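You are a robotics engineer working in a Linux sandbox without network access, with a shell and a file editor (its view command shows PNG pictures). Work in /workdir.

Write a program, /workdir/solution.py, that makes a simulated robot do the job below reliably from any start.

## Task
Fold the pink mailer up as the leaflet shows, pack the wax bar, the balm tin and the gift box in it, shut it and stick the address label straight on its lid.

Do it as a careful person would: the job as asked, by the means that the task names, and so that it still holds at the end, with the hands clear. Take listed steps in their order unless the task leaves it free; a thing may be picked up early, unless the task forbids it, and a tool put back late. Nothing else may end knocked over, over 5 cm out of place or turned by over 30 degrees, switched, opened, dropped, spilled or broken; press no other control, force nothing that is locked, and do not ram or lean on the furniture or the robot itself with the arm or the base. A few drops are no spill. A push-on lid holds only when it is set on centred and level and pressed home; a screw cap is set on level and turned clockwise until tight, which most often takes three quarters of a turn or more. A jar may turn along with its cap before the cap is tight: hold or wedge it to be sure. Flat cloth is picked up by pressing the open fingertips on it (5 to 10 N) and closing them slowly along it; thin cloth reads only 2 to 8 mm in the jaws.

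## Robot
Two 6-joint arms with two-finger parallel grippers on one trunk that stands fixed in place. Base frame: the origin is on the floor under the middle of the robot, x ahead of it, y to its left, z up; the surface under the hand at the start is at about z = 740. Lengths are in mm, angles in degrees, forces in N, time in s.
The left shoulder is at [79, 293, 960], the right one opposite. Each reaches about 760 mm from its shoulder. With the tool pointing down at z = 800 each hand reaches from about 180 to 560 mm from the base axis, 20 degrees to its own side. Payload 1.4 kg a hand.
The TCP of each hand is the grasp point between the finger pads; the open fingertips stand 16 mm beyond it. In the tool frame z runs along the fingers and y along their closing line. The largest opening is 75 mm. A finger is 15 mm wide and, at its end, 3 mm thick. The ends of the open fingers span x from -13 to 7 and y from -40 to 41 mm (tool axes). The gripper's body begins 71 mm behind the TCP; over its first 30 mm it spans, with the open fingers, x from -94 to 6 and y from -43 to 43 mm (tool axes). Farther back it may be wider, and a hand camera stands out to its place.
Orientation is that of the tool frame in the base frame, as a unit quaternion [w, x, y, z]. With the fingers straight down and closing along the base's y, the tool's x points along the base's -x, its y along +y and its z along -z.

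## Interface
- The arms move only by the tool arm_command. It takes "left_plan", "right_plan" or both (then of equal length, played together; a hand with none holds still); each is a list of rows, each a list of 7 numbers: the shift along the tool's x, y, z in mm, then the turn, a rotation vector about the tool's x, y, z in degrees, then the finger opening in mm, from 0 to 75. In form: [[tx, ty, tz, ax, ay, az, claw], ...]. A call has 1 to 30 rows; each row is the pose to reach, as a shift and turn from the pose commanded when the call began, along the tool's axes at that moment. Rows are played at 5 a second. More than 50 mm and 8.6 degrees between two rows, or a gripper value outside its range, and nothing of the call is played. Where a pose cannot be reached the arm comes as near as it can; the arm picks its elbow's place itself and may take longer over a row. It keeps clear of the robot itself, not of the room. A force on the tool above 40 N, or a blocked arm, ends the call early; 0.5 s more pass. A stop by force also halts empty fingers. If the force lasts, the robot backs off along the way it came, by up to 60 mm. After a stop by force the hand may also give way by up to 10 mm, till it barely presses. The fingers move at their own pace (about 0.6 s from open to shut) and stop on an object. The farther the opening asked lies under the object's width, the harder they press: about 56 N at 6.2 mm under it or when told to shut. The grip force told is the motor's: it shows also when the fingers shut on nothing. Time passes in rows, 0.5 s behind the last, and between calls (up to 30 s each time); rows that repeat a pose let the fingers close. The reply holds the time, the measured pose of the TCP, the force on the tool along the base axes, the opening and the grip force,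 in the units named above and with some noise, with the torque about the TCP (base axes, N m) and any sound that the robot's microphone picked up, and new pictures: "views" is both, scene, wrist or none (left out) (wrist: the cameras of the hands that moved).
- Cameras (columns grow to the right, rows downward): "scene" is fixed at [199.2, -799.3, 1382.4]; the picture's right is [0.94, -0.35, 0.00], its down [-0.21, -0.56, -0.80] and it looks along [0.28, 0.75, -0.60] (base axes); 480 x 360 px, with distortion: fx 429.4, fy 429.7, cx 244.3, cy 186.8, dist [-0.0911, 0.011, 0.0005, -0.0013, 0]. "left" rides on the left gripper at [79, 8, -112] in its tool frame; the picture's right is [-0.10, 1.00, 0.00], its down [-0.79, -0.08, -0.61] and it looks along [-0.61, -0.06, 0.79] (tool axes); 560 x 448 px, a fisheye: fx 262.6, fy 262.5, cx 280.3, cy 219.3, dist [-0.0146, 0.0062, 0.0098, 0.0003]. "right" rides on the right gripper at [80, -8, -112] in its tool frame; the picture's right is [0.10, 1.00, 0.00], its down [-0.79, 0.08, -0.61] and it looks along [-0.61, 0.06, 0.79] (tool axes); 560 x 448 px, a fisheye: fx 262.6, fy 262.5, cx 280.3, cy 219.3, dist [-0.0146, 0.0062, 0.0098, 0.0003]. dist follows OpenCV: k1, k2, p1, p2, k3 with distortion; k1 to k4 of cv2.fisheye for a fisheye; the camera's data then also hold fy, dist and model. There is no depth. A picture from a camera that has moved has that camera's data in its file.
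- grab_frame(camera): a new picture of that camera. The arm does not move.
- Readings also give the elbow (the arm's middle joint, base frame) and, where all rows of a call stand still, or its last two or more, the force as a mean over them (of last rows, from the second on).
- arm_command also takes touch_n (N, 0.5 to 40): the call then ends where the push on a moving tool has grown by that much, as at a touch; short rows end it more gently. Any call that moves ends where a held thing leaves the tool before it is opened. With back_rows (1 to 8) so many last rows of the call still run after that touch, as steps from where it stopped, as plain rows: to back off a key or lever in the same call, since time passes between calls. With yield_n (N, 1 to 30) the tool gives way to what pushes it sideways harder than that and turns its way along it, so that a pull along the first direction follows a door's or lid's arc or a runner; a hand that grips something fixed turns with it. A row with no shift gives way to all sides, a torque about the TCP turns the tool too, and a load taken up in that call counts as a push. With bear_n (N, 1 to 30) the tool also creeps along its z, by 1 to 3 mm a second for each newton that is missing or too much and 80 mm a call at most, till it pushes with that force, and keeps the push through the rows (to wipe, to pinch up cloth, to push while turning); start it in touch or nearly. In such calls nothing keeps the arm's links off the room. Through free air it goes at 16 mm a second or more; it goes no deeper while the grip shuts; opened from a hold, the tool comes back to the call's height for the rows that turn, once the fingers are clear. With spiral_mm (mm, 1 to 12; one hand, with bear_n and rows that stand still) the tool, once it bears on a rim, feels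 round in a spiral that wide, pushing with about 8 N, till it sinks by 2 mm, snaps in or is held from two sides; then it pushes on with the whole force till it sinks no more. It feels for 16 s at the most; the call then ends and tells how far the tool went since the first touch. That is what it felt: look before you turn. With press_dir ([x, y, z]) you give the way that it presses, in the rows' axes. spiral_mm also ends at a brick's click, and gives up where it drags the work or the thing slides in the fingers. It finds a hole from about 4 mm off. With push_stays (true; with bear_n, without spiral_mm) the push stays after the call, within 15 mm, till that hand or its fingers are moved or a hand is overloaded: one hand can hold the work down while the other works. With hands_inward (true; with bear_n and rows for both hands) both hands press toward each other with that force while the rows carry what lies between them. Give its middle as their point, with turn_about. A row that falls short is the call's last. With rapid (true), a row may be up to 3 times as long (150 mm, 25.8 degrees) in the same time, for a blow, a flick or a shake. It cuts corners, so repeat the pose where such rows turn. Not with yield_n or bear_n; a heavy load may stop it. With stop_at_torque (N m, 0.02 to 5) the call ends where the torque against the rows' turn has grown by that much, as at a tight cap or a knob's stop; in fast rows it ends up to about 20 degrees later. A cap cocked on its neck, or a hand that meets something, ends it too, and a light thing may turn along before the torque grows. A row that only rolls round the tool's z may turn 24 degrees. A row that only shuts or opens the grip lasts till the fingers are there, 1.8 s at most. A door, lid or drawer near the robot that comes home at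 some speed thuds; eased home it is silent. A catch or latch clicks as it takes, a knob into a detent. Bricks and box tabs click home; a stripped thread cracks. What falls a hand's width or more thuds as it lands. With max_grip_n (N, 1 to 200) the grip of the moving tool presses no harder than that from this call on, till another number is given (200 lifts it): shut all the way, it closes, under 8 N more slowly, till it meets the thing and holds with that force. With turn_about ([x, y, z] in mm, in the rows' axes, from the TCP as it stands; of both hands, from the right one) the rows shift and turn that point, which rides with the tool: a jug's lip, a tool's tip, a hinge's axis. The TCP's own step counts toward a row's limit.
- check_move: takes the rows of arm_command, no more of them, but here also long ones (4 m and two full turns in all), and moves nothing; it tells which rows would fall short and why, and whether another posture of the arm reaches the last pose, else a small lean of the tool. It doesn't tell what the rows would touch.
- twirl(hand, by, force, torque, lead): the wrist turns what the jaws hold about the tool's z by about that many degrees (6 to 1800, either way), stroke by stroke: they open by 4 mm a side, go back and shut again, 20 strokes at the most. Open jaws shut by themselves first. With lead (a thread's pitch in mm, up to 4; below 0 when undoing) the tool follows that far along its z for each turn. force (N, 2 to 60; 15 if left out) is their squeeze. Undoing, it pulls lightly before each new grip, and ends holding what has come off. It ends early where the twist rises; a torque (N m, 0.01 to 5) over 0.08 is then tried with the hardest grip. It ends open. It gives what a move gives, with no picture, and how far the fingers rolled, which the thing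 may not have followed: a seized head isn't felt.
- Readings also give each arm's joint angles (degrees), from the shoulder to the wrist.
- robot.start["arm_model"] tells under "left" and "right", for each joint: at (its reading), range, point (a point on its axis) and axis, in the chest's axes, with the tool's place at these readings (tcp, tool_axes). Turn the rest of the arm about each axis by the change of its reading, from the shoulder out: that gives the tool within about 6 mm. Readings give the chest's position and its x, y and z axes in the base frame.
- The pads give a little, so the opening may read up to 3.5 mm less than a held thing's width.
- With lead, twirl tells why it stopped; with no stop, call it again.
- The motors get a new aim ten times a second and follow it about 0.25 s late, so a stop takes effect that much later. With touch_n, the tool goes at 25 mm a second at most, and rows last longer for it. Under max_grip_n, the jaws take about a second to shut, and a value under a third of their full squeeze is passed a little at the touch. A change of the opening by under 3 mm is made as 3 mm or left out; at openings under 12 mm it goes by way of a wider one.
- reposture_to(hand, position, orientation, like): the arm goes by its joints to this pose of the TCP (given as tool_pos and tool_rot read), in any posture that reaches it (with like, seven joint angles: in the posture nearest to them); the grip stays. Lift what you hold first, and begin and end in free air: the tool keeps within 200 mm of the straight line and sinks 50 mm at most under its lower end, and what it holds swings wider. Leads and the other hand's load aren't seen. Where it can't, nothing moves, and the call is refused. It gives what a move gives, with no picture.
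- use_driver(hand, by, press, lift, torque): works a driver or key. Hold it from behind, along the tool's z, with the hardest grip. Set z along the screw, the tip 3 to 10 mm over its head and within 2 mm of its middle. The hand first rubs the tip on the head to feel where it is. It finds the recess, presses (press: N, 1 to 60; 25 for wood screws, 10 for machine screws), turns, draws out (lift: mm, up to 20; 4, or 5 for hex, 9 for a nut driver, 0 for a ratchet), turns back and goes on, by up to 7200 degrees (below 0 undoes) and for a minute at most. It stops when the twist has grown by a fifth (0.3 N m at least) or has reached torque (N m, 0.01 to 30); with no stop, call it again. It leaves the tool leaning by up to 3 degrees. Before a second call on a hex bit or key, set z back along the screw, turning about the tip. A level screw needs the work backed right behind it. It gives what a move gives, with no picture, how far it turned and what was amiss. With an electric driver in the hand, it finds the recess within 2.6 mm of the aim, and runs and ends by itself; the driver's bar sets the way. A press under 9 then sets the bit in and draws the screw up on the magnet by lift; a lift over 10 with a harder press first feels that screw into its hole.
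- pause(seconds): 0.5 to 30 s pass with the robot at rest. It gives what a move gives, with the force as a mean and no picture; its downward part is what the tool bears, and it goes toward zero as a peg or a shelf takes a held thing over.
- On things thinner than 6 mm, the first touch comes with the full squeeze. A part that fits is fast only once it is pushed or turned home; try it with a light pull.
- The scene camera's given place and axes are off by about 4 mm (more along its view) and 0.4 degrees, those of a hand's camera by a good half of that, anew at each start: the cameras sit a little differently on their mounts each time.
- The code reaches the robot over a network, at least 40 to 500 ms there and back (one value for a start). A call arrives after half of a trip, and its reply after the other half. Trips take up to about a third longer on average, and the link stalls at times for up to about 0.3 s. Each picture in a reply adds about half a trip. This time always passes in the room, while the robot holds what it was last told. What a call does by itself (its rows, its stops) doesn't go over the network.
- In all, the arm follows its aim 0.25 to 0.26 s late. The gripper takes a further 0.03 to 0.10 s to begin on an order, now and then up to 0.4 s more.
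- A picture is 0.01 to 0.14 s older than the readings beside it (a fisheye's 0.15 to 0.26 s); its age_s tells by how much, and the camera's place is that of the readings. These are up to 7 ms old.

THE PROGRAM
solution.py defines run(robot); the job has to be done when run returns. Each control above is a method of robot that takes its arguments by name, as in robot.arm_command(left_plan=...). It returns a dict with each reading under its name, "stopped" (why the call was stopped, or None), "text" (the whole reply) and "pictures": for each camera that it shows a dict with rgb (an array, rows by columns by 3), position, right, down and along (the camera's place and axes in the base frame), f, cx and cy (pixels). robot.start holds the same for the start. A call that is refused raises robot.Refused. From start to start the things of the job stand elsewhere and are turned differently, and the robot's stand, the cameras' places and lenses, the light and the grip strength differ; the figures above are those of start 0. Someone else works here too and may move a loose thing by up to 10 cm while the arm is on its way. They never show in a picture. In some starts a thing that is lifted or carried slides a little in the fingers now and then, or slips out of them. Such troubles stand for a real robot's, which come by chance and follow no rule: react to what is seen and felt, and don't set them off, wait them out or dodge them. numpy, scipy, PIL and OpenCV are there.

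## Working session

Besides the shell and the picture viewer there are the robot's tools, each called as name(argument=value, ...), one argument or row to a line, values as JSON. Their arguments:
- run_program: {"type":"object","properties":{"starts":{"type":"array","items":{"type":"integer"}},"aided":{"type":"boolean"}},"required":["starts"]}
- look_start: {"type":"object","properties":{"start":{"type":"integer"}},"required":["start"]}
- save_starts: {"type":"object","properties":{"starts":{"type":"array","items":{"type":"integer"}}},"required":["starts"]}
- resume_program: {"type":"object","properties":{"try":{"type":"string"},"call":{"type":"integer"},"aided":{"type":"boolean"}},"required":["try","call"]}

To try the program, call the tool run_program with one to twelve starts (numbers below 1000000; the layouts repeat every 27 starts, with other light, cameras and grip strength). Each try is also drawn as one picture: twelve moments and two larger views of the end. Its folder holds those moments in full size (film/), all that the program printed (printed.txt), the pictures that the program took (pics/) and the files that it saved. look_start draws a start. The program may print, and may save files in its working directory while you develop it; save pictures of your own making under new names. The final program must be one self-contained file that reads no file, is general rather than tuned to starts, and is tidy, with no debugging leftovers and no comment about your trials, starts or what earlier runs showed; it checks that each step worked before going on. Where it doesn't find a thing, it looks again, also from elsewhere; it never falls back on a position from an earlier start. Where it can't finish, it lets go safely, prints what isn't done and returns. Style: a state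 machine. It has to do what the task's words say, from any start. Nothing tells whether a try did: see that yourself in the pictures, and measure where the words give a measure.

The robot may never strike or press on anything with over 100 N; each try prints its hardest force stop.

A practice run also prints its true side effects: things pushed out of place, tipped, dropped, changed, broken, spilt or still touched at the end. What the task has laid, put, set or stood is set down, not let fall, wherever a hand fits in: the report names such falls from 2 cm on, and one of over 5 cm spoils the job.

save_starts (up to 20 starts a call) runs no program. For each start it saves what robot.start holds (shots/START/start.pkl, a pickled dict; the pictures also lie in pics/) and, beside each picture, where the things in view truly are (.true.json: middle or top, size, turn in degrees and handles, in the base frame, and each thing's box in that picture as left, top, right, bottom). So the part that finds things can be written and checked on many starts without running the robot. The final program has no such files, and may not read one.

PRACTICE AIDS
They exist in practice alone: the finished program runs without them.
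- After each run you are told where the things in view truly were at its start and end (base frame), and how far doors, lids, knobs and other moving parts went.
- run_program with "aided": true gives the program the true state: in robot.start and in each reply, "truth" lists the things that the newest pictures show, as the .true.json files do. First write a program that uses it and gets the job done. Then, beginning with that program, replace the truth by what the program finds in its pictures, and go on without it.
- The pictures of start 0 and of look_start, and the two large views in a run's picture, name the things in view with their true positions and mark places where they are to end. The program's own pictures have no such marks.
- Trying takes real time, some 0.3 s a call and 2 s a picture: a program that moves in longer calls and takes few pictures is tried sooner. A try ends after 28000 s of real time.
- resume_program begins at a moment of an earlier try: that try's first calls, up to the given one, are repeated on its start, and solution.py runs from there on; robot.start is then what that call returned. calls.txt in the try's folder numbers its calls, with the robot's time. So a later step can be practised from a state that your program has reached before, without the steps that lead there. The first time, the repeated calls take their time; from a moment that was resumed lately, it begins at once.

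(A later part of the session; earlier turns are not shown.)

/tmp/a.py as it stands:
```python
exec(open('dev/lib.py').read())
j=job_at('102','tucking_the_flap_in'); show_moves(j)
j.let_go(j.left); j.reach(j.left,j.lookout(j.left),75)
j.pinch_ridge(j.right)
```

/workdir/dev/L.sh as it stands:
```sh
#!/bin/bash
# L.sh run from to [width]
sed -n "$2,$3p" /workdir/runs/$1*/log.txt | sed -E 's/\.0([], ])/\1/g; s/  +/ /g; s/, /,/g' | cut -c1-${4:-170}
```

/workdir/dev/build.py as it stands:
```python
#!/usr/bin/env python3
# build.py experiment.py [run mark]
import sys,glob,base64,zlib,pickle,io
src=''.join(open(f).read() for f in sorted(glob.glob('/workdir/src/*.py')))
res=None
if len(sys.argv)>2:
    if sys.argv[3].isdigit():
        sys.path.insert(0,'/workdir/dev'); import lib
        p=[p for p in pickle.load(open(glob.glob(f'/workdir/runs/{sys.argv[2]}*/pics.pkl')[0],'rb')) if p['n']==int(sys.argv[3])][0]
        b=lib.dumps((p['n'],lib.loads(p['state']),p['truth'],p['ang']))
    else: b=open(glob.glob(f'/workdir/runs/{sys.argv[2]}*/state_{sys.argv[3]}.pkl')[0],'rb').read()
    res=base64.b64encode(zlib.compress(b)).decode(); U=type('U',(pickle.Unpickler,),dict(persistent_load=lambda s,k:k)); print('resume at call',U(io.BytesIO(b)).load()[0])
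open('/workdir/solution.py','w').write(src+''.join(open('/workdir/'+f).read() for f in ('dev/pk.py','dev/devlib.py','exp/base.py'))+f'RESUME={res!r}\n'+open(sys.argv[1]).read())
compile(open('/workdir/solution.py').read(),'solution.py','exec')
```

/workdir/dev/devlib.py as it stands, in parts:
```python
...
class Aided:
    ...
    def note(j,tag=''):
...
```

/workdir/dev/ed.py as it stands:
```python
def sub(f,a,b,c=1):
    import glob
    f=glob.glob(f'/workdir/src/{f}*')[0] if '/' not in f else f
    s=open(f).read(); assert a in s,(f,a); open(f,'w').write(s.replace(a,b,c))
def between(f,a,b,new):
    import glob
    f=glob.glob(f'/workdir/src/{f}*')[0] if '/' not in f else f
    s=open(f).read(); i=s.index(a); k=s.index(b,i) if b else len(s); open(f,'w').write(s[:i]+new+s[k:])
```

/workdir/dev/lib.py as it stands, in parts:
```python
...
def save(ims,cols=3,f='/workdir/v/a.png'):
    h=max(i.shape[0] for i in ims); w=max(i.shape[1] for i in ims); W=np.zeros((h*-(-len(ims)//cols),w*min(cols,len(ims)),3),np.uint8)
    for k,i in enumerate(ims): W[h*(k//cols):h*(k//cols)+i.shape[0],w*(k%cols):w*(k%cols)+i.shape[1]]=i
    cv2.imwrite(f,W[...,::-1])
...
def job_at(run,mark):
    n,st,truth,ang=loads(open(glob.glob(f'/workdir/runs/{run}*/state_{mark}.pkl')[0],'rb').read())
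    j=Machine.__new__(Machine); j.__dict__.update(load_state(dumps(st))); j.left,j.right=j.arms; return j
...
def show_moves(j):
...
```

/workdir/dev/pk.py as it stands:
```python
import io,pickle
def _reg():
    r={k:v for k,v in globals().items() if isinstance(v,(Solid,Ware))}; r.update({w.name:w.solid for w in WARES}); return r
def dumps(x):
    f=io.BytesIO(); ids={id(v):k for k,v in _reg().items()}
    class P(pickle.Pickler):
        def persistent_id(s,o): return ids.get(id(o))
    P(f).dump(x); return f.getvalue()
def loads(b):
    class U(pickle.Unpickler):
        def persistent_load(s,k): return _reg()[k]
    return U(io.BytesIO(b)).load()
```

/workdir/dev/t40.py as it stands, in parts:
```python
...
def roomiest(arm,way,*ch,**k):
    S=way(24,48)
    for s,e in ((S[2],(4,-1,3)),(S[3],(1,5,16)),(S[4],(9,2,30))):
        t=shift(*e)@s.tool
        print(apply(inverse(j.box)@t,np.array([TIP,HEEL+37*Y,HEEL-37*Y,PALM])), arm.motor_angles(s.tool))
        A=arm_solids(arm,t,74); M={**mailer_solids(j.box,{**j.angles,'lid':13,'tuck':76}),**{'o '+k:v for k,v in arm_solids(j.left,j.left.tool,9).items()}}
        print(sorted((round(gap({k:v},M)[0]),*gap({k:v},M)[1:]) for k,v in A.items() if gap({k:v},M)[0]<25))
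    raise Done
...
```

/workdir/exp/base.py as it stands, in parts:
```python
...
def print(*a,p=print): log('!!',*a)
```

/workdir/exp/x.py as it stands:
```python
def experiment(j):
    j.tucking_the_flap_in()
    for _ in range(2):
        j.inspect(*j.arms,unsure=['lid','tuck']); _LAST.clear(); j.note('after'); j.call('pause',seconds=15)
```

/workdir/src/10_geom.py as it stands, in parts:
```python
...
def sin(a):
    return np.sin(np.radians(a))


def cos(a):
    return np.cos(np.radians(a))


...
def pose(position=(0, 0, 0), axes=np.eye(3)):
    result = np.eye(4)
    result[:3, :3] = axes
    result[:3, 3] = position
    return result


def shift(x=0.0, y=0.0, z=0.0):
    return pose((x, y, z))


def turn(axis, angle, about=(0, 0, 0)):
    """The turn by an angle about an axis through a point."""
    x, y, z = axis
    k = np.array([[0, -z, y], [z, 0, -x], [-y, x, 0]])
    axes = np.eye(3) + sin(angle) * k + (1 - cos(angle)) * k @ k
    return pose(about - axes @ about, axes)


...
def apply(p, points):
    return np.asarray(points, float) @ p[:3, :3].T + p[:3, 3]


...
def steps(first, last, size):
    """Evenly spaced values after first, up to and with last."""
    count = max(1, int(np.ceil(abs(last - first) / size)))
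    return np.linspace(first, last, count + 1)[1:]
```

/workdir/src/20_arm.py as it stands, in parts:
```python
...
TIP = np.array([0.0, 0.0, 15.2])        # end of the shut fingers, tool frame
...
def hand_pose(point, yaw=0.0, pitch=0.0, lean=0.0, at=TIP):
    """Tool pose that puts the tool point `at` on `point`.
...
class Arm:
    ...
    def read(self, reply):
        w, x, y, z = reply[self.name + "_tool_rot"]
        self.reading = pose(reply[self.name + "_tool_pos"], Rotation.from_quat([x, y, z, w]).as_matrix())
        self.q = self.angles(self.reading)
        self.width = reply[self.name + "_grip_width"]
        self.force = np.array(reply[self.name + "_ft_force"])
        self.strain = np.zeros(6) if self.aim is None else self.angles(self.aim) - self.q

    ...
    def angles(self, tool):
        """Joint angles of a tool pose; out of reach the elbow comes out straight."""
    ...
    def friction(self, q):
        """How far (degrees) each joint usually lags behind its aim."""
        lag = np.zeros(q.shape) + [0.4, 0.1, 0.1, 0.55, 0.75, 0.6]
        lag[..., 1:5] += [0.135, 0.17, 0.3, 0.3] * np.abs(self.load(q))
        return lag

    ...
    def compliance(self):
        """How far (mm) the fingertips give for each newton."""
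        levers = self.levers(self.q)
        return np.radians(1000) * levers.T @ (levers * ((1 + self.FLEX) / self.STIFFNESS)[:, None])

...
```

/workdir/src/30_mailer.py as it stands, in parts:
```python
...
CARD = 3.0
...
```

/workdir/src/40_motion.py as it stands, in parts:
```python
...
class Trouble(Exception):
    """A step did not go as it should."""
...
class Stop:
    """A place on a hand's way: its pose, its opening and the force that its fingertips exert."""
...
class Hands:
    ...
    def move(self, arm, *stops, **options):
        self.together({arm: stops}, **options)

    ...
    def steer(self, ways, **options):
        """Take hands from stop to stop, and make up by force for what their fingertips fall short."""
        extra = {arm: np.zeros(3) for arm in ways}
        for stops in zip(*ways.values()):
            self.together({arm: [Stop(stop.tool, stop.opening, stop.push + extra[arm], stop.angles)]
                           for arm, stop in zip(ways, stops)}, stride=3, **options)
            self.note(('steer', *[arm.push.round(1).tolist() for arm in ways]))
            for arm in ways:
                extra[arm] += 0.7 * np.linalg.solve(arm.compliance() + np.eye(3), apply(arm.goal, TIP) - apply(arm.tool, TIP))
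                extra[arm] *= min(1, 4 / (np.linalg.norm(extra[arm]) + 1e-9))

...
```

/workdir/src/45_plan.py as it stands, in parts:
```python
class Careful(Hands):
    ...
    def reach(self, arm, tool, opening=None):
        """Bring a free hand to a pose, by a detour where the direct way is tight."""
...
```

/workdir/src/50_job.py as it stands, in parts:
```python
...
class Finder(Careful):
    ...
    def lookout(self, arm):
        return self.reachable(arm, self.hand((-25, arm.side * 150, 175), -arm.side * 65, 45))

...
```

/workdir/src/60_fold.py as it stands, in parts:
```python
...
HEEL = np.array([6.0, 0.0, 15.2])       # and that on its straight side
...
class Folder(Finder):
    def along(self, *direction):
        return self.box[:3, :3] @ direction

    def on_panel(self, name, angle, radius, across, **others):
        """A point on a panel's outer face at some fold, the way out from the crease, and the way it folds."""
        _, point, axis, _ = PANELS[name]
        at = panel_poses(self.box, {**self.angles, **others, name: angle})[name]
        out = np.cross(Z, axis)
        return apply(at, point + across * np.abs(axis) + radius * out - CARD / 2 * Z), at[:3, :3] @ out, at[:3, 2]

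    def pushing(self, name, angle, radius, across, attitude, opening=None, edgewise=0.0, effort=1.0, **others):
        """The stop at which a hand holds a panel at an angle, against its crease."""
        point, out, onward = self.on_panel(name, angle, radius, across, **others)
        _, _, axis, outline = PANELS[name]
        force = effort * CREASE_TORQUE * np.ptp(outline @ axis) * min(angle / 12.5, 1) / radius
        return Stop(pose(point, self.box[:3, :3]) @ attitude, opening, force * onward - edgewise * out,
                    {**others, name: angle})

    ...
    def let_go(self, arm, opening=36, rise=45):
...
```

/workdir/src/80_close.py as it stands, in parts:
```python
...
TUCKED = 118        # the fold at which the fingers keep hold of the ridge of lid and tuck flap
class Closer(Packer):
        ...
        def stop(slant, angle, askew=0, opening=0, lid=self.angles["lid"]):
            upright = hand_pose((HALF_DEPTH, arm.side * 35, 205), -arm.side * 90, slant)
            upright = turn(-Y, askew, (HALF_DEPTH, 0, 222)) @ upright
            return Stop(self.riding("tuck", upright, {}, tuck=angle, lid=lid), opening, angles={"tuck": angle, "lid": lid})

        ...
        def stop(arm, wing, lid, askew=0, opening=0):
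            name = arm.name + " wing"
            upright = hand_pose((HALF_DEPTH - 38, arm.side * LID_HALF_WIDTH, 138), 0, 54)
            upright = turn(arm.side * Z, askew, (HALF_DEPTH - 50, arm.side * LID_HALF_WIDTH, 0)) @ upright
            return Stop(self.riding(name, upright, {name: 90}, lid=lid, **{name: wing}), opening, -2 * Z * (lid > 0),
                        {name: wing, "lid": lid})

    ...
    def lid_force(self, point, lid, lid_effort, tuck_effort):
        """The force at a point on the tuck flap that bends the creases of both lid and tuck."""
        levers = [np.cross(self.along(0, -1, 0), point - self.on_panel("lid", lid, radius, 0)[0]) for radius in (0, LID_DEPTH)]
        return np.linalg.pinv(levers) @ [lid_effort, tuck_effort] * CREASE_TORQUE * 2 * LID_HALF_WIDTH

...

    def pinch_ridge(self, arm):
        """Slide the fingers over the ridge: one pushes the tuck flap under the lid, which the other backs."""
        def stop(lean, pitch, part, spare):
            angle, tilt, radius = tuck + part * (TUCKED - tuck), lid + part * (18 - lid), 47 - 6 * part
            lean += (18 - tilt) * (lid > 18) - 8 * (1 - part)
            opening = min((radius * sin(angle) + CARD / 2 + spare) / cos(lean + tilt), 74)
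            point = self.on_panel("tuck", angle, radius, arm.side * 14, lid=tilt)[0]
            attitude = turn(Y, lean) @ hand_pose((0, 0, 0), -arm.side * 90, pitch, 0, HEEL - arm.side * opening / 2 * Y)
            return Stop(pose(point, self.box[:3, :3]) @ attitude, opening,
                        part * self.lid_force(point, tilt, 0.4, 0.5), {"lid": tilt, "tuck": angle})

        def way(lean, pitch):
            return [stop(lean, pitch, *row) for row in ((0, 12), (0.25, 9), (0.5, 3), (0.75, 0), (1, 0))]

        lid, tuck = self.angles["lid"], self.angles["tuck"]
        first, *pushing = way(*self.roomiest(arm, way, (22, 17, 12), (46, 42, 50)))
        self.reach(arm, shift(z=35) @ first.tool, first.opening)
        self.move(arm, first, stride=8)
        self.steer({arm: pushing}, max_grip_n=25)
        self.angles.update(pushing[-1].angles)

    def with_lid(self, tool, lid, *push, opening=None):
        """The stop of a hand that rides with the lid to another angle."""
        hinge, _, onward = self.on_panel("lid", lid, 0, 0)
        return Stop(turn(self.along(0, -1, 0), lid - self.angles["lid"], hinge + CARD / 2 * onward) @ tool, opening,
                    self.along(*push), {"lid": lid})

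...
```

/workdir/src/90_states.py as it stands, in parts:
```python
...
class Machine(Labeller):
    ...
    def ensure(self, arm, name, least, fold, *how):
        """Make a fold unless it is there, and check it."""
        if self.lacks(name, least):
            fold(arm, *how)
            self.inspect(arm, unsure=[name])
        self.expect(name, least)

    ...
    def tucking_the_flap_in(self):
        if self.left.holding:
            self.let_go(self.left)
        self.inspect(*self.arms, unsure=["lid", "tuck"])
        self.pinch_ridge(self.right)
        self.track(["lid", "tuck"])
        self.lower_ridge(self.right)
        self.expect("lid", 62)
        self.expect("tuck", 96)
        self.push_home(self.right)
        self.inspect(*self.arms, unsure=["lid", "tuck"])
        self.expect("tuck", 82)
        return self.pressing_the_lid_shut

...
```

resume_program(
  try="102_start0",
  call=415,
  aided=true,
)

```text
start 0: the program ran to its end; ended at 1062 s after 32 calls; force stops 0; side effects: order box lid is still touched; order box flap is still touched; picture: runs/104_start0/film.png
truly, at the start (base frame, mm): pink mailer middle [362.0, -96.0, 741.0], turned -73.0 degrees; wax bar middle [435.0, 245.0, 753.0], turned -79.0 degrees; pink mailer inside top [366.0, -95.0, 743.0], turned -73.0 degrees; balm tin middle [350.0, 224.0, 753.0], turned -68.0 degrees; gift box middle [521.0, 266.0, 753.0], turned -72.0 degrees; address label middle [431.0, -420.0, 815.0], turned -54.0 degrees; pink mailer left inner wall middle [303.0, 92.0, 741.0], turned to 0.0 degrees (shut 90.0, open 0.0); order tray middle [435.0, 245.0, 744.0], turned -76.0 degrees; pink mailer left wall top middle [313.0, 58.0, 741.0], turned to 0.0 degrees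 (shut 90.0, open 0.0); pink mailer front wall middle [277.0, -123.0, 741.0], turned to 0.0 degrees (shut 90.0, open 0.0); pink mailer left back ear middle [411.0, 40.0, 741.0], turned to 0.0 degrees (shut 90.0, open 0.0); pink mailer left outer wall middle [324.0, 24.0, 741.0], turned to -0.0 degrees (shut 90.0, open 0.0); pink mailer right front ear middle [313.0, -232.0, 741.0], turned to -0.0 degrees (shut 90.0, open 0.0); pink mailer right outer wall middle [400.0, -216.0, 741.0], turned to -0.0 degrees (shut 90.0, open 0.0); pink mailer left lid wing middle [499.0, 58.0, 741.0], turned to 0.0 degrees (shut 90.0, open 0.0); pink mailer right wall top middle [410.0, -251.0, 741.0], turned to 0.0 degrees (shut 90.0, open 0.0)
truly, at the end (base frame, mm): pink mailer middle [434.0, -4.0, 741.0], turned -90.0 degrees; wax bar middle [440.0, 0.0, 752.0], turned -1.0 degrees; pink mailer inside top [438.0, -4.0, 743.0], turned -90.0 degrees; balm tin middle [428.0, 50.0, 752.0], turned -138.0 degrees; gift box middle [430.0, -49.0, 752.0], turned 178.0 degrees; address label middle [431.0, -420.0, 815.0], turned -54.0 degrees; pink mailer tuck flap middle [487.0, -5.0, 923.0], turned to 83.4 degrees (shut 90.0, open 0.0); pink mailer lid middle [502.0, -5.0, 860.0], turned to -14.0 degrees (shut 90.0, open 0.0); pink mailer right lid wing middle [478.0, -87.0, 866.0], turned to 88.5 degrees (shut 90.0, open 0.0); pink mailer left lid wing middle [479.0, 78.0, 866.0], turned to 88.4 degrees (shut 90.0, open 0.0); pink mailer left wall top middle [435.0, 86.0, 807.0], turned to 87.5 degrees (shut 90.0, open 0.0); pink mailer right wall top middle [434.0, -95.0, 807.0], turned to 89.5 degrees (shut 90.0, open 0.0); pink mailer back wall middle [490.0, -5.0, 774.0], turned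 to 91.2 degrees (shut 90.0, open 0.0); pink mailer left outer wall middle [435.0, 89.0, 774.0], turned to 89.6 degrees (shut 90.0, open 0.0); pink mailer left inner wall middle [435.0, 82.0, 775.0], turned to 91.9 degrees (shut 90.0, open 0.0); pink mailer right inner wall middle [434.0, -91.0, 775.0], turned to 89.8 degrees (shut 90.0, open 0.0)
truly, parts that move: pink mailer left inner wall turns from 90 (shut) to 0 (open) degrees: 0 at the start, 0 to 91.9 on the way, 91.9 at the end; pink mailer left wall top turns from 90 (shut) to 0 (open) degrees: 0 at the start, 0 to 88.6 on the way, 87.5 at the end; pink mailer front wall turns from 90 (shut) to 0 (open) degrees: 0 at the start, 0 to 89.5 on the way, 89.5 at the end; pink mailer left back ear turns from 90 (shut) to 0 (open) degrees: 0 at the start, 0 to 0 on the way, 0 at the end; pink mailer left outer wall turns from 90 (shut) to 0 (open) degrees: -0 at the start, -0 to 89.7 on the way, 89.6 at the end; pink mailer right front ear turns from 90 (shut) to 0 (open) degrees: -0 at the start, -0 to -0 on the way, -0 at the end; pink mailer right outer wall turns from 90 (shut) to 0 (open) degrees: -0 at the start, -0 to 89.6 on the way, 89.6 at the end; pink mailer left lid wing turns from 90 (shut) to 0 (open) degrees: 0 at the start, 0 to 88.5 on the way, 88.4 at the end
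```

```bash
cd /workdir && dev/L.sh 104 1 60 180
```

```text
[421] seen (426,-5,-1) [-0.3 0.4 0.1] sh0.96 front=90 back=90 tuck=72/70 LFE=90 LBE=90 LW=90/88 LO=90/90 LT=90/88 LI=90/92 RFE=90 RBE=90 RW=90/88 RO=90/90 RT=90/90 RI=90/90
[424] ('steer',[0.1,-0,-0.5]) [435,-4,741] -1 0 back=90.5 lid=-4 tuck=70 LW=88 LO=90 LT=88 LI=92 RW=88 RO=90 RT=90 RI=90 | l (-25,150,176) (0,1,1) F(0,0,0) w75 r (39,1,188) (1,10,1
 ware wax (5,4,12) 0
 ware balm (-8,54,12) 0
 ware gift (-4,-44,12) 0
[425] ('steer',[0.1,-0.9,-1.9]) [435,-5,741] 0 0 | r (37,1,188) (10,11,25) F(2,1,6) w57
[426] ('steer',[-0.3,-1.4,-4.8]) lid=-12 tuck=82 | r (50,3,184) (30,12,35) F(2,-1,15) w57
[427] ('steer',[-0.8,-1.1,-5.7]) [435,-4,741] 0 0 back=91.1 | r (52,4,184) (35,14,47) F(2,-3,18) w57
[429] seen (443,-5,-1) [16.6 0.1 0.1] sh0.92 lid=-2/-14 tuck=75/83 LW=111/88
[430] lower |
[432] seen (442,-5,0) [14.9 0.6 0.9] sh0.92 lid=-2/-14 tuck=76/83 LW=104/88 RW=85/88
[433] lower |
[435] seen (435,-3,1) [8.6 2.1 1.9] sh0.94 lid=-4/-14 tuck=78/83 LW=92/88 RW=90/88
[436] lower |
[438] seen (427,-4,0) [0.6 0.9 0.2] sh0.95 lid=-12/-14 tuck=83/83
[439] lower [434,-4,741] 0 0 |
[441] seen (427,-4,0) [0.5 0.9 0.3] sh0.95 
[442] lower |
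[444] seen (427,-4,0) [0.5 0.9 0.3] sh0.95 
[445] lower |
[447] seen (428,-4,0) [0.7 0.8 0.3] sh0.95 
 File "solution.py",line 2404,in tucking_the_flap_in
 self.expect("lid",62)
 File "solution.py",line 2144,in expect
 raise Trouble(f"the {name} stands at {self.angles.get(name,0):.0f} degrees")
<run_path>.Trouble: the lid stands at -11 degrees

!! CRASH
== mark end 447 t 1061.5
real 124.82 cpu 30.33 pics 16
```

```bash
cd /workdir && python3 - <<'E'
exec(open('dev/ed.py').read())
sub('80','''        def stop(lean, pitch, part, spare):
            angle, tilt, radius = tuck + part * (TUCKED - tuck), lid + part * (18 - lid), 47 - 6 * part
            lean += (18 - tilt) * (lid > 18) - 8 * (1 - part)
''','''        def stop(lean, pitch, part, spare, forward):
            angle, tilt, radius = tuck + part * (TUCKED - tuck), lid + forward * max(18 - lid, 0), 46 - 5 * part
            lean -= max(lid - 18, 0) + 8 * (1 - part)
''')
sub('80','((0, 12), (0.25, 9), (0.5, 3), (0.75, 0), (1, 0))','((0, 11, 0), (0.3, 9, 0), (0.55, 2, 0.1), (0.8, 0, 0.5), (1, 0, 1))')
sub('40','''                extra[arm] += 0.7 * np.linalg.solve(arm.compliance() + np.eye(3), apply(arm.goal, TIP) - apply(arm.tool, TIP))
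''','''                missing = apply(arm.goal, TIP) - apply(arm.tool, TIP)
                if np.linalg.norm(missing) > 24:
                    raise Trouble(f"the {arm.name} hand is held up")
                extra[arm] += 0.7 * np.linalg.solve(arm.compliance() + np.eye(3), missing)
''')
E
python3 /tmp/a.py 2>&1 | tail -6 | cut -c1-170;  python3 dev/build.py exp/x.py 102 tucking_the_flap_in
```

```text
r [ 20. -14. 194.] [ 76. -14. 180.] 57 [ 0. -0. -0.] 22
   room []
r [ 19. -14. 183.] [ 73. -14. 167.] 56 [ 0.  -0.  -0.7] 21
r [ 15. -14. 173.] [ 61. -14. 157.] 49 [ 0.1 -0.  -1.2] 22
r [  4. -14. 158.] [ 48. -14. 141.] 47 [ 0.4 -0.  -1.8] 26
r [ -7. -14. 142.] [ 39. -14. 123.] 49 [ 0.9 -0.  -2.3] 29
resume at call 415
```

resume_program(
  try="102_start0",
  call=415,
  aided=true,
)

```text
start 0: the program ran to its end; ended at 1029 s after 10 calls; force stops 0; side effects: order box flap is still touched; picture: runs/105_start0/film.png
truly, at the start (base frame, mm): pink mailer middle [362.0, -96.0, 741.0], turned -73.0 degrees; wax bar middle [435.0, 245.0, 753.0], turned -79.0 degrees; pink mailer inside top [366.0, -95.0, 743.0], turned -73.0 degrees; balm tin middle [350.0, 224.0, 753.0], turned -68.0 degrees; gift box middle [521.0, 266.0, 753.0], turned -72.0 degrees; address label middle [431.0, -420.0, 815.0], turned -54.0 degrees; pink mailer left inner wall middle [303.0, 92.0, 741.0], turned to 0.0 degrees (shut 90.0, open 0.0); order tray middle [435.0, 245.0, 744.0], turned -76.0 degrees; pink mailer left wall top middle [313.0, 58.0, 741.0], turned to 0.0 degrees (shut 90.0, open 0.0); pink mailer front wall middle [277.0, -123.0, 741.0], turned to 0.0 degrees (shut 90.0, open 0.0); pink mailer left back ear middle [411.0, 40.0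, 741.0], turned to 0.0 degrees (shut 90.0, open 0.0); pink mailer left outer wall middle [324.0, 24.0, 741.0], turned to -0.0 degrees (shut 90.0, open 0.0); pink mailer right front ear middle [313.0, -232.0, 741.0], turned to -0.0 degrees (shut 90.0, open 0.0); pink mailer right outer wall middle [400.0, -216.0, 741.0], turned to -0.0 degrees (shut 90.0, open 0.0); pink mailer left lid wing middle [499.0, 58.0, 741.0], turned to 0.0 degrees (shut 90.0, open 0.0); pink mailer right wall top middle [410.0, -251.0, 741.0], turned to 0.0 degrees (shut 90.0, open 0.0)
truly, at the end (base frame, mm): pink mailer middle [435.0, -4.0, 741.0], turned -91.0 degrees; wax bar middle [440.0, 0.0, 752.0], turned -2.0 degrees; pink mailer inside top [439.0, -4.0, 743.0], turned -91.0 degrees; balm tin middle [428.0, 50.0, 752.0], turned -139.0 degrees; gift box middle [430.0, -48.0, 752.0], turned 178.0 degrees; address label middle [431.0, -420.0, 815.0], turned -54.0 degrees; pink mailer tuck flap middle [504.0, -5.0, 920.0], turned to 88.0 degrees (shut 90.0, open 0.0); pink mailer lid middle [511.0, -5.0, 858.0], turned to -21.7 degrees (shut 90.0, open 0.0); pink mailer right lid wing middle [487.0, -87.0, 867.0], turned to 88.5 degrees (shut 90.0, open 0.0); pink mailer left lid wing middle [489.0, 78.0, 867.0], turned to 88.4 degrees (shut 90.0, open 0.0); pink mailer left wall top middle [436.0, 86.0, 807.0], turned to 87.5 degrees (shut 90.0, open 0.0); pink mailer back wall middle [491.0, -5.0, 774.0], turned to 90.5 degrees (shut 90.0, open 0.0); pink mailer right wall top middle [434.0, -94.0, 807.0], turned to 89.5 degrees (shut 90.0, open 0.0); pink mailer left outer wall middle [436.0, 89.0, 774.0], turned to 89.6 degrees (shut 90.0, open 0.0); pink mailer left inner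 wall middle [436.0, 82.0, 775.0], turned to 91.9 degrees (shut 90.0, open 0.0); pink mailer right inner wall middle [434.0, -91.0, 775.0], turned to 89.8 degrees (shut 90.0, open 0.0)
truly, parts that move: pink mailer left inner wall turns from 90 (shut) to 0 (open) degrees: 0 at the start, 0 to 91.9 on the way, 91.9 at the end; pink mailer left wall top turns from 90 (shut) to 0 (open) degrees: 0 at the start, 0 to 88.6 on the way, 87.5 at the end; pink mailer front wall turns from 90 (shut) to 0 (open) degrees: 0 at the start, 0 to 89.5 on the way, 89.5 at the end; pink mailer left back ear turns from 90 (shut) to 0 (open) degrees: 0 at the start, 0 to 0 on the way, 0 at the end; pink mailer left outer wall turns from 90 (shut) to 0 (open) degrees: -0 at the start, -0 to 89.7 on the way, 89.6 at the end; pink mailer right front ear turns from 90 (shut) to 0 (open) degrees: -0 at the start, -0 to -0 on the way, -0 at the end; pink mailer right outer wall turns from 90 (shut) to 0 (open) degrees: -0 at the start, -0 to 89.6 on the way, 89.6 at the end; pink mailer left lid wing turns from 90 (shut) to 0 (open) degrees: 0 at the start, 0 to 88.5 on the way, 88.4 at the end
```

```bash
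cd /workdir && dev/L.sh 105 2 60 180
```

```text
[424] ('steer',[0,-0,-0.7]) [435,-4,741] -1 0 back=90.5 lid=-7 tuck=71 LW=88 LO=90 LT=88 LI=92 RW=88 RO=90 RT=90 RI=90 | l (-23,150,176) (0,1,1) F(-1,0,-2) w75 r (47,-2,190) (-1,8,
 ware wax (5,4,12) 0
 ware balm (-8,54,12) 0
 ware gift (-4,-44,12) 0
[425] ('steer',[0.2,-0.6,-2.1]) lid=-22 tuck=88 | r (68,-1,184) (27,9,14) F(4,1,9) w49
 File "solution.py",line 1956,in pinch_ridge
 self.steer({arm: pushing},max_grip_n=25)
 File "solution.py",line 1172,in steer
 raise Trouble(f"the {arm.name} hand is held up")
<run_path>.Trouble: the right hand is held up

!! CRASH
== mark end 425 t 1028.5
real 29.34 cpu 5.33 pics 2
```

```bash
cd /workdir && python3 - <<'E'
exec(open('dev/ed.py').read())
sub('80','46 - 5 * part','43 - 2 * part')
sub('80','+ 8 * (1 - part)','+ 4 * (1 - part)')
sub('80','((0, 11, 0), (0.3, 9, 0), (0.55, 2, 0.1), (0.8, 0, 0.5), (1, 0, 1))','((0, 24, 0), (0.3, 24, 0), (0.45, 4, 0), (0.7, 0, 0.3), (1, 0, 1))')
sub('80','shift(z=35) @ first.tool','shift(z=28) @ first.tool')
E
python3 /tmp/a.py 2>&1 | tail -8 | cut -c1-170;  python3 dev/build.py exp/x.py 102 tucking_the_flap_in
```

```text
r [ 23. -14. 221.] [ 88. -14. 200.] 68 [0 0 0] -14
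   room []
r [ 23. -14. 193.] [ 88. -14. 172.] 68 [ 0. -0. -0.] 8
   room []
r [ 21. -14. 183.] [ 87. -14. 160.] 71 [ 0.  -0.  -0.7] 10
r [ 20. -14. 178.] [ 67. -14. 161.] 50 [ 0. -0. -1.] 16
r [ 10. -14. 165.] [ 53. -14. 148.] 46 [ 0.2 -0.  -1.6] 22
r [ -7. -14. 142.] [ 39. -14. 123.] 49 [ 0.9 -0.  -2.3] 29
resume at call 415
```

resume_program(
  try="102_start0",
  call=415,
  aided=true,
)

```text
start 0: the program ran to its end; ended at 1035 s after 12 calls; force stops 0; side effects: order box lid is still touched; order box flap is still touched; picture: runs/106_start0/film.png
truly, at the start (base frame, mm): pink mailer middle [362.0, -96.0, 741.0], turned -73.0 degrees; wax bar middle [435.0, 245.0, 753.0], turned -79.0 degrees; pink mailer inside top [366.0, -95.0, 743.0], turned -73.0 degrees; balm tin middle [350.0, 224.0, 753.0], turned -68.0 degrees; gift box middle [521.0, 266.0, 753.0], turned -72.0 degrees; address label middle [431.0, -420.0, 815.0], turned -54.0 degrees; pink mailer left inner wall middle [303.0, 92.0, 741.0], turned to 0.0 degrees (shut 90.0, open 0.0); order tray middle [435.0, 245.0, 744.0], turned -76.0 degrees; pink mailer left wall top middle [313.0, 58.0, 741.0], turned to 0.0 degrees (shut 90.0, open 0.0); pink mailer front wall middle [277.0, -123.0, 741.0], turned to 0.0 degrees (shut 90.0, open 0.0); pink mailer left back ear middle [411.0, 40.0, 741.0], turned to 0.0 degrees (shut 90.0, open 0.0); pink mailer left outer wall middle [324.0, 24.0, 741.0], turned to -0.0 degrees (shut 90.0, open 0.0); pink mailer right front ear middle [313.0, -232.0, 741.0], turned to -0.0 degrees (shut 90.0, open 0.0); pink mailer right outer wall middle [400.0, -216.0, 741.0], turned to -0.0 degrees (shut 90.0, open 0.0);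 pink mailer left lid wing middle [499.0, 58.0, 741.0], turned to 0.0 degrees (shut 90.0, open 0.0); pink mailer right wall top middle [410.0, -251.0, 741.0], turned to 0.0 degrees (shut 90.0, open 0.0)
truly, at the end (base frame, mm): pink mailer middle [433.0, -6.0, 741.0], turned -91.0 degrees; wax bar middle [439.0, -2.0, 752.0], turned -1.0 degrees; pink mailer inside top [437.0, -6.0, 743.0], turned -91.0 degrees; balm tin middle [427.0, 48.0, 752.0], turned -139.0 degrees; gift box middle [428.0, -50.0, 752.0], turned 178.0 degrees; address label middle [431.0, -420.0, 815.0], turned -54.0 degrees; pink mailer tuck flap middle [481.0, -6.0, 926.0], turned to 77.0 degrees (shut 90.0, open 0.0); pink mailer lid middle [498.0, -7.0, 861.0], turned to -10.2 degrees (shut 90.0, open 0.0); pink mailer right lid wing middle [474.0, -89.0, 865.0], turned to 88.5 degrees (shut 90.0, open 0.0); pink mailer left lid wing middle [476.0, 76.0, 865.0], turned to 88.4 degrees (shut 90.0, open 0.0); pink mailer left wall top middle [434.0, 84.0, 807.0], turned to 87.5 degrees (shut 90.0, open 0.0); pink mailer right wall top middle [432.0, -96.0, 807.0], turned to 89.5 degrees (shut 90.0, open 0.0); pink mailer back wall middle [489.0, -7.0, 774.0], turned to 90.5 degrees (shut 90.0, open 0.0); pink mailer left outer wall middle [434.0, 88.0, 774.0], turned to 89.6 degrees (shut 90.0, open 0.0); pink mailer right back ear middle [463.0, -96.0, 772.0], turned to 89.5 degrees (shut 90.0, open 0.0); pink mailer left inner wall middle [434.0, 80.0, 775.0], turned to 91.9 degrees (shut 90.0, open 0.0)
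truly, parts that move: pink mailer left inner wall turns from 90 (shut) to 0 (open) degrees: 0 at the start, 0 to 91.9 on the way, 91.9 at the end; pink mailer left wall top turns from 90 (shut) to 0 (open) degrees: 0 at the start, 0 to 88.6 on the way, 87.5 at the end; pink mailer front wall turns from 90 (shut) to 0 (open) degrees: 0 at the start, 0 to 89.5 on the way, 89.5 at the end; pink mailer left back ear turns from 90 (shut) to 0 (open) degrees: 0 at the start, 0 to 0 on the way, 0 at the end; pink mailer left outer wall turns from 90 (shut) to 0 (open) degrees: -0 at the start, -0 to 89.7 on the way, 89.6 at the end; pink mailer right front ear turns from 90 (shut) to 0 (open) degrees: -0 at the start, -0 to -0 on the way, -0 at the end; pink mailer right outer wall turns from 90 (shut) to 0 (open) degrees: -0 at the start, -0 to 89.6 on the way, 89.6 at the end; pink mailer left lid wing turns from 90 (shut) to 0 (open) degrees: 0 at the start, 0 to 88.5 on the way, 88.4 at the end
```

```bash
cd /workdir && dev/L.sh 106 2 60 220 | grep -v ware
```

```text
 pinch_ridge (17,46) []
[424] ('steer',[0,-0,-0.7]) [435,-4,741] -1 0 back=90.5 lid=-8 tuck=71 LW=88 LO=90 LT=88 LI=92 RW=88 RO=90 RT=90 RI=90 | l (-24,151,174) (0,1,-1) F(-1,0,-2) w75 r (50,-3,172) (-7,6,-7) F(0,0,1) w68
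[425] ('steer',[0.4,-1.1,0.1]) [434,-5,742] -1 0 lid=-12 tuck=74 | r (52,-8,178) (5,2,2) F(4,2,1) w58
[426] ('steer',[0.1,-1.4,-0.6]) [434,-6,741] -1 0 | r (49,-7,177) (15,2,14) F(3,1,3) w58
[427] ('steer',[-0.2,-1.3,-2.6]) [433,-6,741] -1 0 tuck=77 | r (46,-7,176) (29,3,36) F(2,-2,11) w58
 File "solution.py",line 1956,in pinch_ridge
 self.steer({arm: pushing},max_grip_n=25)
 File "solution.py",line 1172,in steer
 raise Trouble(f"the {arm.name} hand is held up")
<run_path>.Trouble: the right hand is held up

!! CRASH
== mark end 427 t 1034.5
real 43.54 cpu 5.53 pics 2
```

```bash
cd /workdir && ls runs/106_start0/film runs/106_start0/pics; tail -8 runs/106_start0/calls.txt | cut -c1-200; sed -n 18,191p src/20_arm.py
```

```text
runs/106_start0/film:
00_1005s.png
01_1005s.png
02_1005s.png
03_1005s.png
04_1005s.png
05_1005s.png
06_1035s.png
07_1035s.png
08_1035s.png
09_1035s.png
10_1035s.png
11_1035s.png

runs/106_start0/pics:
470_right.json
470_right.png
475_left.json
475_left.png
476_right.json
476_right.png
420 1013.4 s grab_frame
421 1013.5 s grab_frame
422 1023.0 s arm_command
423 1024.9 s arm_command
424 1026.5 s arm_command
425 1028.7 s arm_command
426 1031.0 s arm_command
427 1034.5 s arm_command
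class Arm:
    """Kinematics of an arm, and how its true pose differs from the read one."""

    contact = TIP       # where the hand bears on things
    JOINTS = [0, 1, 3, 4, 5, 6]
    STIFFNESS = np.radians([80, 80, 80, 10, 10, 10])         # N m for each degree
    PLAY = np.array([0.19, 0.08, 0.02, 0.1, 0.19, 0.2])      # lag behind the motor
    FLEX = np.array([0.06, 0.06, 0.06, 0.1, 0.1, 0.1])       # bend of a link for each degree of its motor
    # Errors: joint zeros, flex per N m, base shift and tilt, camera mount.
    ERROR_MEAN = np.r_[0, 0, 0, 1, 0, 0, 0.045, 0.04, 0.6, 0.55, 6, 0, -4, 0, -0.5, np.zeros(6)]
    ERROR_SPREAD = np.r_[1, 1, 1, 3, 3, 3, 0.04, 0.04, 0.3, 0.3, 12, 12, 8, 0.6, 0.6,
                         2.5, 2.5, 2.5, 0.25, 0.25, 0.25]

    def __init__(self, name, start):
        self.name = name
        self.side = 1 if name == "left" else -1
        model = start["arm_model"][name]
        at = np.array(model["at"])[self.JOINTS]
        points = np.array(model["point"])[self.JOINTS] + start["chest position"]
        axes = np.array(model["axis"])[self.JOINTS]
        self.limits = np.array(model["range"])[self.JOINTS]
        self.base = np.r_[points[0, :2], points[1, 2]]
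        wrist = points[4] + axes[4] * (axes[4] @ (points[3] - points[4]))
        self.lengths = np.linalg.norm(np.diff([self.base, *points[1:4], wrist], axis=0), axis=1)
        forearm = points[3] - points[2]
        self.crook = at[1] + at[2] - atan2(np.hypot(*forearm[:2]), forearm[2])
        self.to_tcp = np.array(model["tool_axes"]) @ (np.add(model["tcp"], start["chest position"]) - wrist)
        self.errors = self.ERROR_MEAN.copy()
        self.aim = None                  # the pose that the motors were last told
        self.read(start)
        self.aim = self.reading
        self.wanted = self.q.copy()      # the motor angles that this aim is meant to give
        self.sense = np.zeros(6)         # the way that each joint was last driven
        self.push = np.zeros(3)          # the force that the fingertips are to exert
        self.held = {}                   # the solid that the hand carries, with its pose in the tool's frame
        self.holding = None              # the part by which the hand keeps the mailer in place
        self.upright = None              # its pose on an ear that it holds, were that ear's wall upright
        self.lags = []                   # lags seen at the ends of free moves
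        self.drag, self.sag = np.ones(6), np.zeros(6)
        self.opening = min(self.width, 75.0)
        self.mount = inverse(self.reading) @ View(start["pictures"][name]).pose

    def read(self, reply):
        w, x, y, z = reply[self.name + "_tool_rot"]
        self.reading = pose(reply[self.name + "_tool_pos"], Rotation.from_quat([x, y, z, w]).as_matrix())
        self.q = self.angles(self.reading)
        self.width = reply[self.name + "_grip_width"]
        self.force = np.array(reply[self.name + "_ft_force"])
        self.strain = np.zeros(6) if self.aim is None else self.angles(self.aim) - self.q

    def chain(self, q):
        """Tool pose, and the places of shoulder, elbow and the two wrist joints."""
        q = np.asarray(q, float)[..., None]
        yaw = -self.side * q[..., 0, :]
        ahead, left = cos(yaw) * X + sin(yaw) * Y, cos(yaw) * Y - sin(yaw) * X
        upper, fore, hand = np.moveaxis(np.cumsum(q[..., 1:4, :], -2), -2, 0)
        links = [ahead] + [sin(a) * ahead + cos(a) * Z for a in (upper, fore - self.crook, hand)]
        places = self.base + np.cumsum([n * link for n, link in zip(self.lengths, links)], 0)
        back = cos(hand) * ahead - sin(hand) * Z
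        swing, roll = self.side * (q[..., 4, :] - 90), -self.side * q[..., 5, :]
        z = cos(swing) * links[3] + sin(swing) * left
        across = cos(swing) * left - sin(swing) * links[3]
        tool = np.zeros(q.shape[:-2] + (4, 4))
        tool[..., :3, :3] = np.stack([cos(roll) * back + sin(roll) * across,
                                      cos(roll) * across - sin(roll) * back, z], -1)
        tool[..., :3, 3] = places[3] + tool[..., :3, :3] @ self.to_tcp
        tool[..., 3, 3] = 1
        return tool, places

    def angles(self, tool):
        """Joint angles of a tool pose; out of reach the elbow comes out straight."""
        x, z = tool[..., :3, 0], tool[..., :3, 2]
        wrist = tool[..., :3, 3] - tool[..., :3, :3] @ self.to_tcp - self.base
        yaw = atan2(wrist[..., 1], wrist[..., 0])

        def split(v):
            return cos(yaw) * v[..., 0] + sin(yaw) * v[..., 1], cos(yaw) * v[..., 1] - sin(yaw) * v[..., 0], v[..., 2]

        z_ahead, z_left, z_up = split(z)
        x_ahead, x_left, x_up = split(x)
        hand = 180 - atan2(z_ahead, -z_up)
        swing = atan2(z_left, np.hypot(z_ahead, z_up))
        roll = atan2(cos(swing) * x_left - sin(swing) * (sin(hand) * x_ahead + cos(hand) * x_up),
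                     cos(hand) * x_ahead - sin(hand) * x_up)
        offset, upper, fore, last = self.lengths
        out = split(wrist)[0] - offset - last * sin(hand)
        up = wrist[..., 2] - last * cos(hand)
        bend = np.degrees(np.arccos(np.clip((out**2 + up**2 - upper**2 - fore**2) / (2 * upper * fore), -1, 1)))
        shoulder = atan2(out, up) - atan2(fore * sin(bend), upper + fore * cos(bend))
        elbow = bend + self.crook
        return np.stack([-self.side * yaw, shoulder, elbow, hand - shoulder - elbow,
                         90 + self.side * swing, -self.side * roll], -1)

    def load(self, q):
        """Rough torque of the arm's own weight on the four middle joints (N m)."""
        upper, fore, hand = np.moveaxis(np.cumsum(q[..., 1:4], -1), -1, 0)
        swing = q[..., 4] - 90
        wrist = sin(hand) * (0.96 + 0.43 * cos(swing))
        elbow = wrist + 4.85 * sin(fore - self.crook)
        return np.stack([elbow + 8.25 * sin(upper), elbow, wrist, 0.43 * cos(hand) * sin(swing)], -1)

    def friction(self, q):
        """How far (degrees) each joint usually lags behind its aim."""
        lag = np.zeros(q.shape) + [0.4, 0.1, 0.1, 0.55, 0.75, 0.6]
        lag[..., 1:5] += [0.135, 0.17, 0.3, 0.3] * np.abs(self.load(q))
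        return lag

    def learn_friction(self, moved):
        """After a gentle stop in free air: fit each joint's lag as sense * drag + sag."""
        self.lags.append((self.sense * moved, 1.0 * moved, self.strain / self.friction(self.q)))
        for joint, rows in enumerate(np.transpose(self.lags, (2, 0, 1))):
            rows = np.vstack([rows, (1, 0, 1), (0, 1.5, 0)])
            self.drag[joint], self.sag[joint] = np.linalg.lstsq(rows[:, :2], rows[:, 2], rcond=None)[0]

    def levers(self, q):
        """Torque on each joint (N m) for each newton on the fingertips."""
        tips = self.chain(q[..., None, :] + np.vstack([np.zeros(6), np.eye(6) * 0.01]))[0] @ np.r_[self.contact, 1]
        return np.degrees(tips[..., 1:, :3] - tips[..., :1, :3]) / 10

    def compliance(self):
        """How far (mm) the fingertips give for each newton."""
        levers = self.levers(self.q)
        return np.radians(1000) * levers.T @ (levers * ((1 + self.FLEX) / self.STIFFNESS)[:, None])

    def true_pose(self, q, sense=0.0, errors=None):
        e = self.errors if errors is None else errors
        bent = q + e[:6] - self.PLAY * sense
        bent[..., 1:5] += e[6:10] * self.load(q)
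        return pose(self.base) @ nudge(np.r_[e[10:15], 0]) @ pose(-self.base) @ self.chain(bent)[0]

    def motor_angles(self, tool):
        """Motor angles that bring the tool truly to a pose."""
        target = tool
        for _ in range(3):
            q = self.angles(target)
            target = self.chain(q)[0] @ inverse(self.true_pose(q)) @ tool
        return self.angles(target)

    def margin(self, tool):
        """How far (degrees) the joints stay from their ends at these poses."""
        q = self.motor_angles(np.asarray(tool))
        ends = np.minimum(q - self.limits[:, 0], self.limits[:, 1] - q).min(-1)
        return np.minimum(ends, q[..., 2] - self.crook - 14)

    @property
    def slack(self):
        return np.clip(self.strain / self.friction(self.q), -1, 1)

    @property
    def tool(self):
        """Where the tool truly is."""
        loaded = self.strain - self.slack * self.friction(self.q)
        return self.true_pose(self.q - self.FLEX * loaded, self.slack)

    @property
    def goal(self):
        """Where the tool was last meant to be."""
        return self.true_pose(self.wanted)

    @property
    def true_mount(self):
        return pose(self.errors[15:18]) @ self.mount @ pose(axes=rotation(self.errors[18:]))

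    def aims(self, q, pushes):
        """Motor aims for a run of wanted angles and forces; each joint is led by its friction."""
        q, pushes = np.vstack([self.wanted, q]), np.vstack([self.push, pushes])
        loaded = q + np.einsum("nji,ni->nj", self.levers(q), pushes) * (1 + self.FLEX) / self.STIFFNESS
        senses = []
        for change in np.diff(loaded, axis=0):
            self.sense = np.clip(self.sense + change / 0.1, -1, 1)
            senses.append(self.sense)
        self.wanted, self.push = q[-1], pushes[-1]
        lead = self.friction(q[1:]) * (self.drag * senses + self.sag) + self.PLAY * senses
        return self.chain(loaded[1:] + lead)[0]
```

```bash
cd /workdir && python3 -c "
from PIL import Image
a=Image.open('runs/106_start0/film.png'); print(a.size)
b=Image.open('runs/106_start0/film/11_1035s.png'); print(b.size)
w,h=a.size
a.crop((0,int(h*0.58),w,h)).resize((1000,int(1000*(h*0.42)/w))).save('v/a.png')
"
cat > /tmp/a.py <<'E'
exec(open('dev/lib.py').read())
for r in ('105','106'):
    j=job_at(r,'end'); a=j.right
    print(a.q,a.limits.T,a.strain,a.drag,a.sag,a.friction(a.q)); print(a.compliance())
E
python3 /tmp/a.py
```

```text
(1280, 1000)
(640, 400)
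[ 21.8  49.9  50.6  61.4  40.  -58. ] [[-148.  -88.    2.  -88.    2. -118.]
 [ 173.  118.  175.   88.  178.  118.]] [-0.1  2.7  2.   5.1  4.4  1.1] [1.2 1.1 0.9 1.  1.1 1.3] [-0.  -0.2 -0.1 -0.1 -0.2 -0.1] [0.4 1.7 1.  0.7 0.8 0.6]
[[ 7.1 -1.   0.9]
 [-1.   5.   2.2]
 [ 0.9  2.2  6. ]]
[ 23.5  39.3  69.7  48.8  43.9 -55.7] [[-148.  -88.    2.  -88.    2. -118.]
 [ 173.  118.  175.   88.  178.  118.]] [0.8 2.  3.6 3.4 1.9 1.3] [1.2 1.1 0.8 1.  1.1 1.3] [-0.  -0.2 -0.1 -0.1 -0.2 -0.1] [0.4 1.5 1.  0.7 0.8 0.6]
[[ 7.5 -0.7  1.5]
 [-0.7  4.9  2.4]
 [ 1.5  2.4  5.9]]
```

View /workdir/v/a.png

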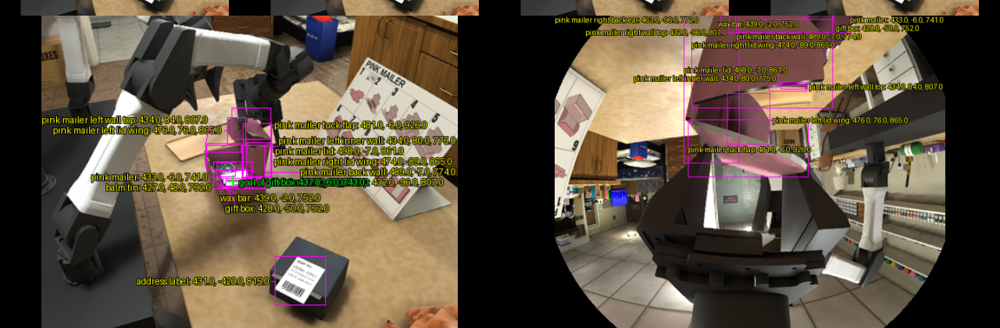

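```bash
cd /workdir && python3 - <<'E'
exec(open('dev/ed.py').read())
between('80','    def pinch_ridge','    def with_lid','''    def tilt_lid(self, arm, peak=48):
        """Push the lid part of the way shut, so that it stays leaning toward the robot."""
        def stop(angle, effort):
            return self.pushing("lid", angle, 88, arm.side * 10, hand_pose((0, 0, 0), -arm.side * 90, 45, 0, HEEL), 0, 0, effort)

        first = stop(self.angles["lid"] - 12, 0)
        self.reach(arm, pose(self.along(8, 0, 45)) @ first.tool, 0)
        self.move(arm, first, *[stop(angle, 0.8) for angle in steps(self.angles["lid"], peak, 12)], stride=6)
        self.note('tilted')
        self.move(arm, *[stop(angle, 0) for angle in steps(peak, 8, 12)], stride=8)
        self.angles["lid"] = 23
        self.move(arm, shift(z=45) @ arm.goal)

    def pinch_ridge(self, arm):
        """Slide the fingers over the ridge: one pushes the tuck flap under the lid, which the other backs."""
        def stop(lean, pitch, part, spare):
            angle = tuck + part * (TUCKED - tuck)
            lean = np.interp(angle, (70, TUCKED), (20, lean))
            opening = min((40 * sin(angle) + CARD / 2 + spare) / cos(lean), 74)
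            point = self.on_panel("tuck", angle, 40, arm.side * 14)[0]
            attitude = turn(Y, lean - lid) @ hand_pose((0, 0, 0), -arm.side * 90, pitch, 0, HEEL - arm.side * opening / 2 * Y)
            return Stop(pose(point, self.box[:3, :3]) @ attitude, opening,
                        max(part, 0) * self.lid_force(point, lid, 0.15, 0.45), {"lid": lid, "tuck": angle})

        def way(lean, pitch):
            return [stop(lean, pitch, *row) for row in ((0, 22), (0.25, 20), (0.5, 6), (0.75, 0), (1, 0))]

        lid, tuck = self.angles["lid"], self.angles["tuck"]
        stops = way(*self.roomiest(arm, way, (38, 33, 28), (46, 42, 50)))
        self.reach(arm, shift(z=30) @ stops[0].tool, stops[0].opening)
        self.steer({arm: stops}, max_grip_n=25)
        self.angles["tuck"] = TUCKED

''')
sub('90','''        self.pinch_ridge(self.right)
''','''        self.ensure(self.right, "lid", 10, self.tilt_lid)
        self.pinch_ridge(self.right)
''')
E
cat > /tmp/a.py <<'E'
exec(open('dev/lib.py').read())
j=job_at('102','tucking_the_flap_in'); show_moves(j)
j.let_go(j.left); j.reach(j.left,j.lookout(j.left),75)
j.tilt_lid(j.right); j.reach(j.right,j.lookout(j.right),75)
j.pinch_ridge(j.right)
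E
python3 /tmp/a.py 2>&1 | tail -n +7 | grep -v "room \[\]"| cut -c1-170
```

```text
r [ 89. -10. 196.] [ 89. -10. 196.] 0 [0 0 0] 25
   room [(3, 'tip -1', 'tuck', 0), (3, 'tip 1', 'tuck', 1), (4, 'plate', 'tuck', 0)]
r [ 81. -10. 151.] [ 81. -10. 151.] 0 [ 0.  0. -0.] 39
r [ 47. -10. 154.] [ 47. -10. 154.] 0 [-1.   0.  -0.1] 49
r [ 32. -10. 151.] [ 32. -10. 151.] 0 [-1.7  0.  -0.5] 49
r [ 17. -10. 145.] [ 17. -10. 145.] 0 [-1.6  0.  -0.8] 49
r [  4. -10. 137.] [  4. -10. 137.] 0 [-1.4  0.  -1.1] 50
r [ -8. -10. 126.] [ -8. -10. 126.] 0 [-1.2  0.  -1.3] 50
   room [(3, 'tip 1', 'tuck', 3), (6, 'finger 1', 'tuck', 2)]
r [  4. -10. 137.] [  4. -10. 137.] 0 [ 0.  0. -0.] 50
r [ 17. -10. 145.] [ 17. -10. 145.] 0 [ 0.  0. -0.] 49
r [ 31. -10. 151.] [ 31. -10. 151.] 0 [ 0.  0. -0.] 49
r [ 46. -10. 154.] [ 46. -10. 154.] 0 [ 0.  0. -0.] 49
r [ 46. -10. 199.] [ 46. -10. 199.] 0 [0 0 0] 42
r [ -61. -138.  171.] [   7. -170.  171.] 75 [0 0 0] 53
r [-26. -14. 196.] [ 39. -14. 199.] 65 [0 0 0] 50
r [-26. -14. 166.] [ 39. -14. 169.] 65 [ 0. -0. -0.] 50
r [-25. -14. 158.] [ 42. -14. 155.] 67 [ 0.3 -0.  -0.5] 48
r [-22. -14. 150.] [ 32. -14. 144.] 54 [ 0.7 -0.  -0.9] 45
r [-18. -14. 143.] [ 29. -14. 134.] 48 [ 1.  -0.  -1.3] 43
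r [-12. -14. 137.] [ 33. -14. 125.] 47 [ 1.3 -0.  -1.7] 41
```

```bash
cd /workdir && python3 - <<'E'
exec(open('dev/ed.py').read())
sub('80','self.along(8, 0, 45)','self.along(14, 0, 45)')
sub('80','stop(angle, 0.8) for angle in steps(self.angles["lid"], peak','stop(angle, 0.6) for angle in steps(self.angles["lid"], peak')
E
python3 dev/build.py exp/x.py 102 tucking_the_flap_in
```

```text
resume at call 415
```

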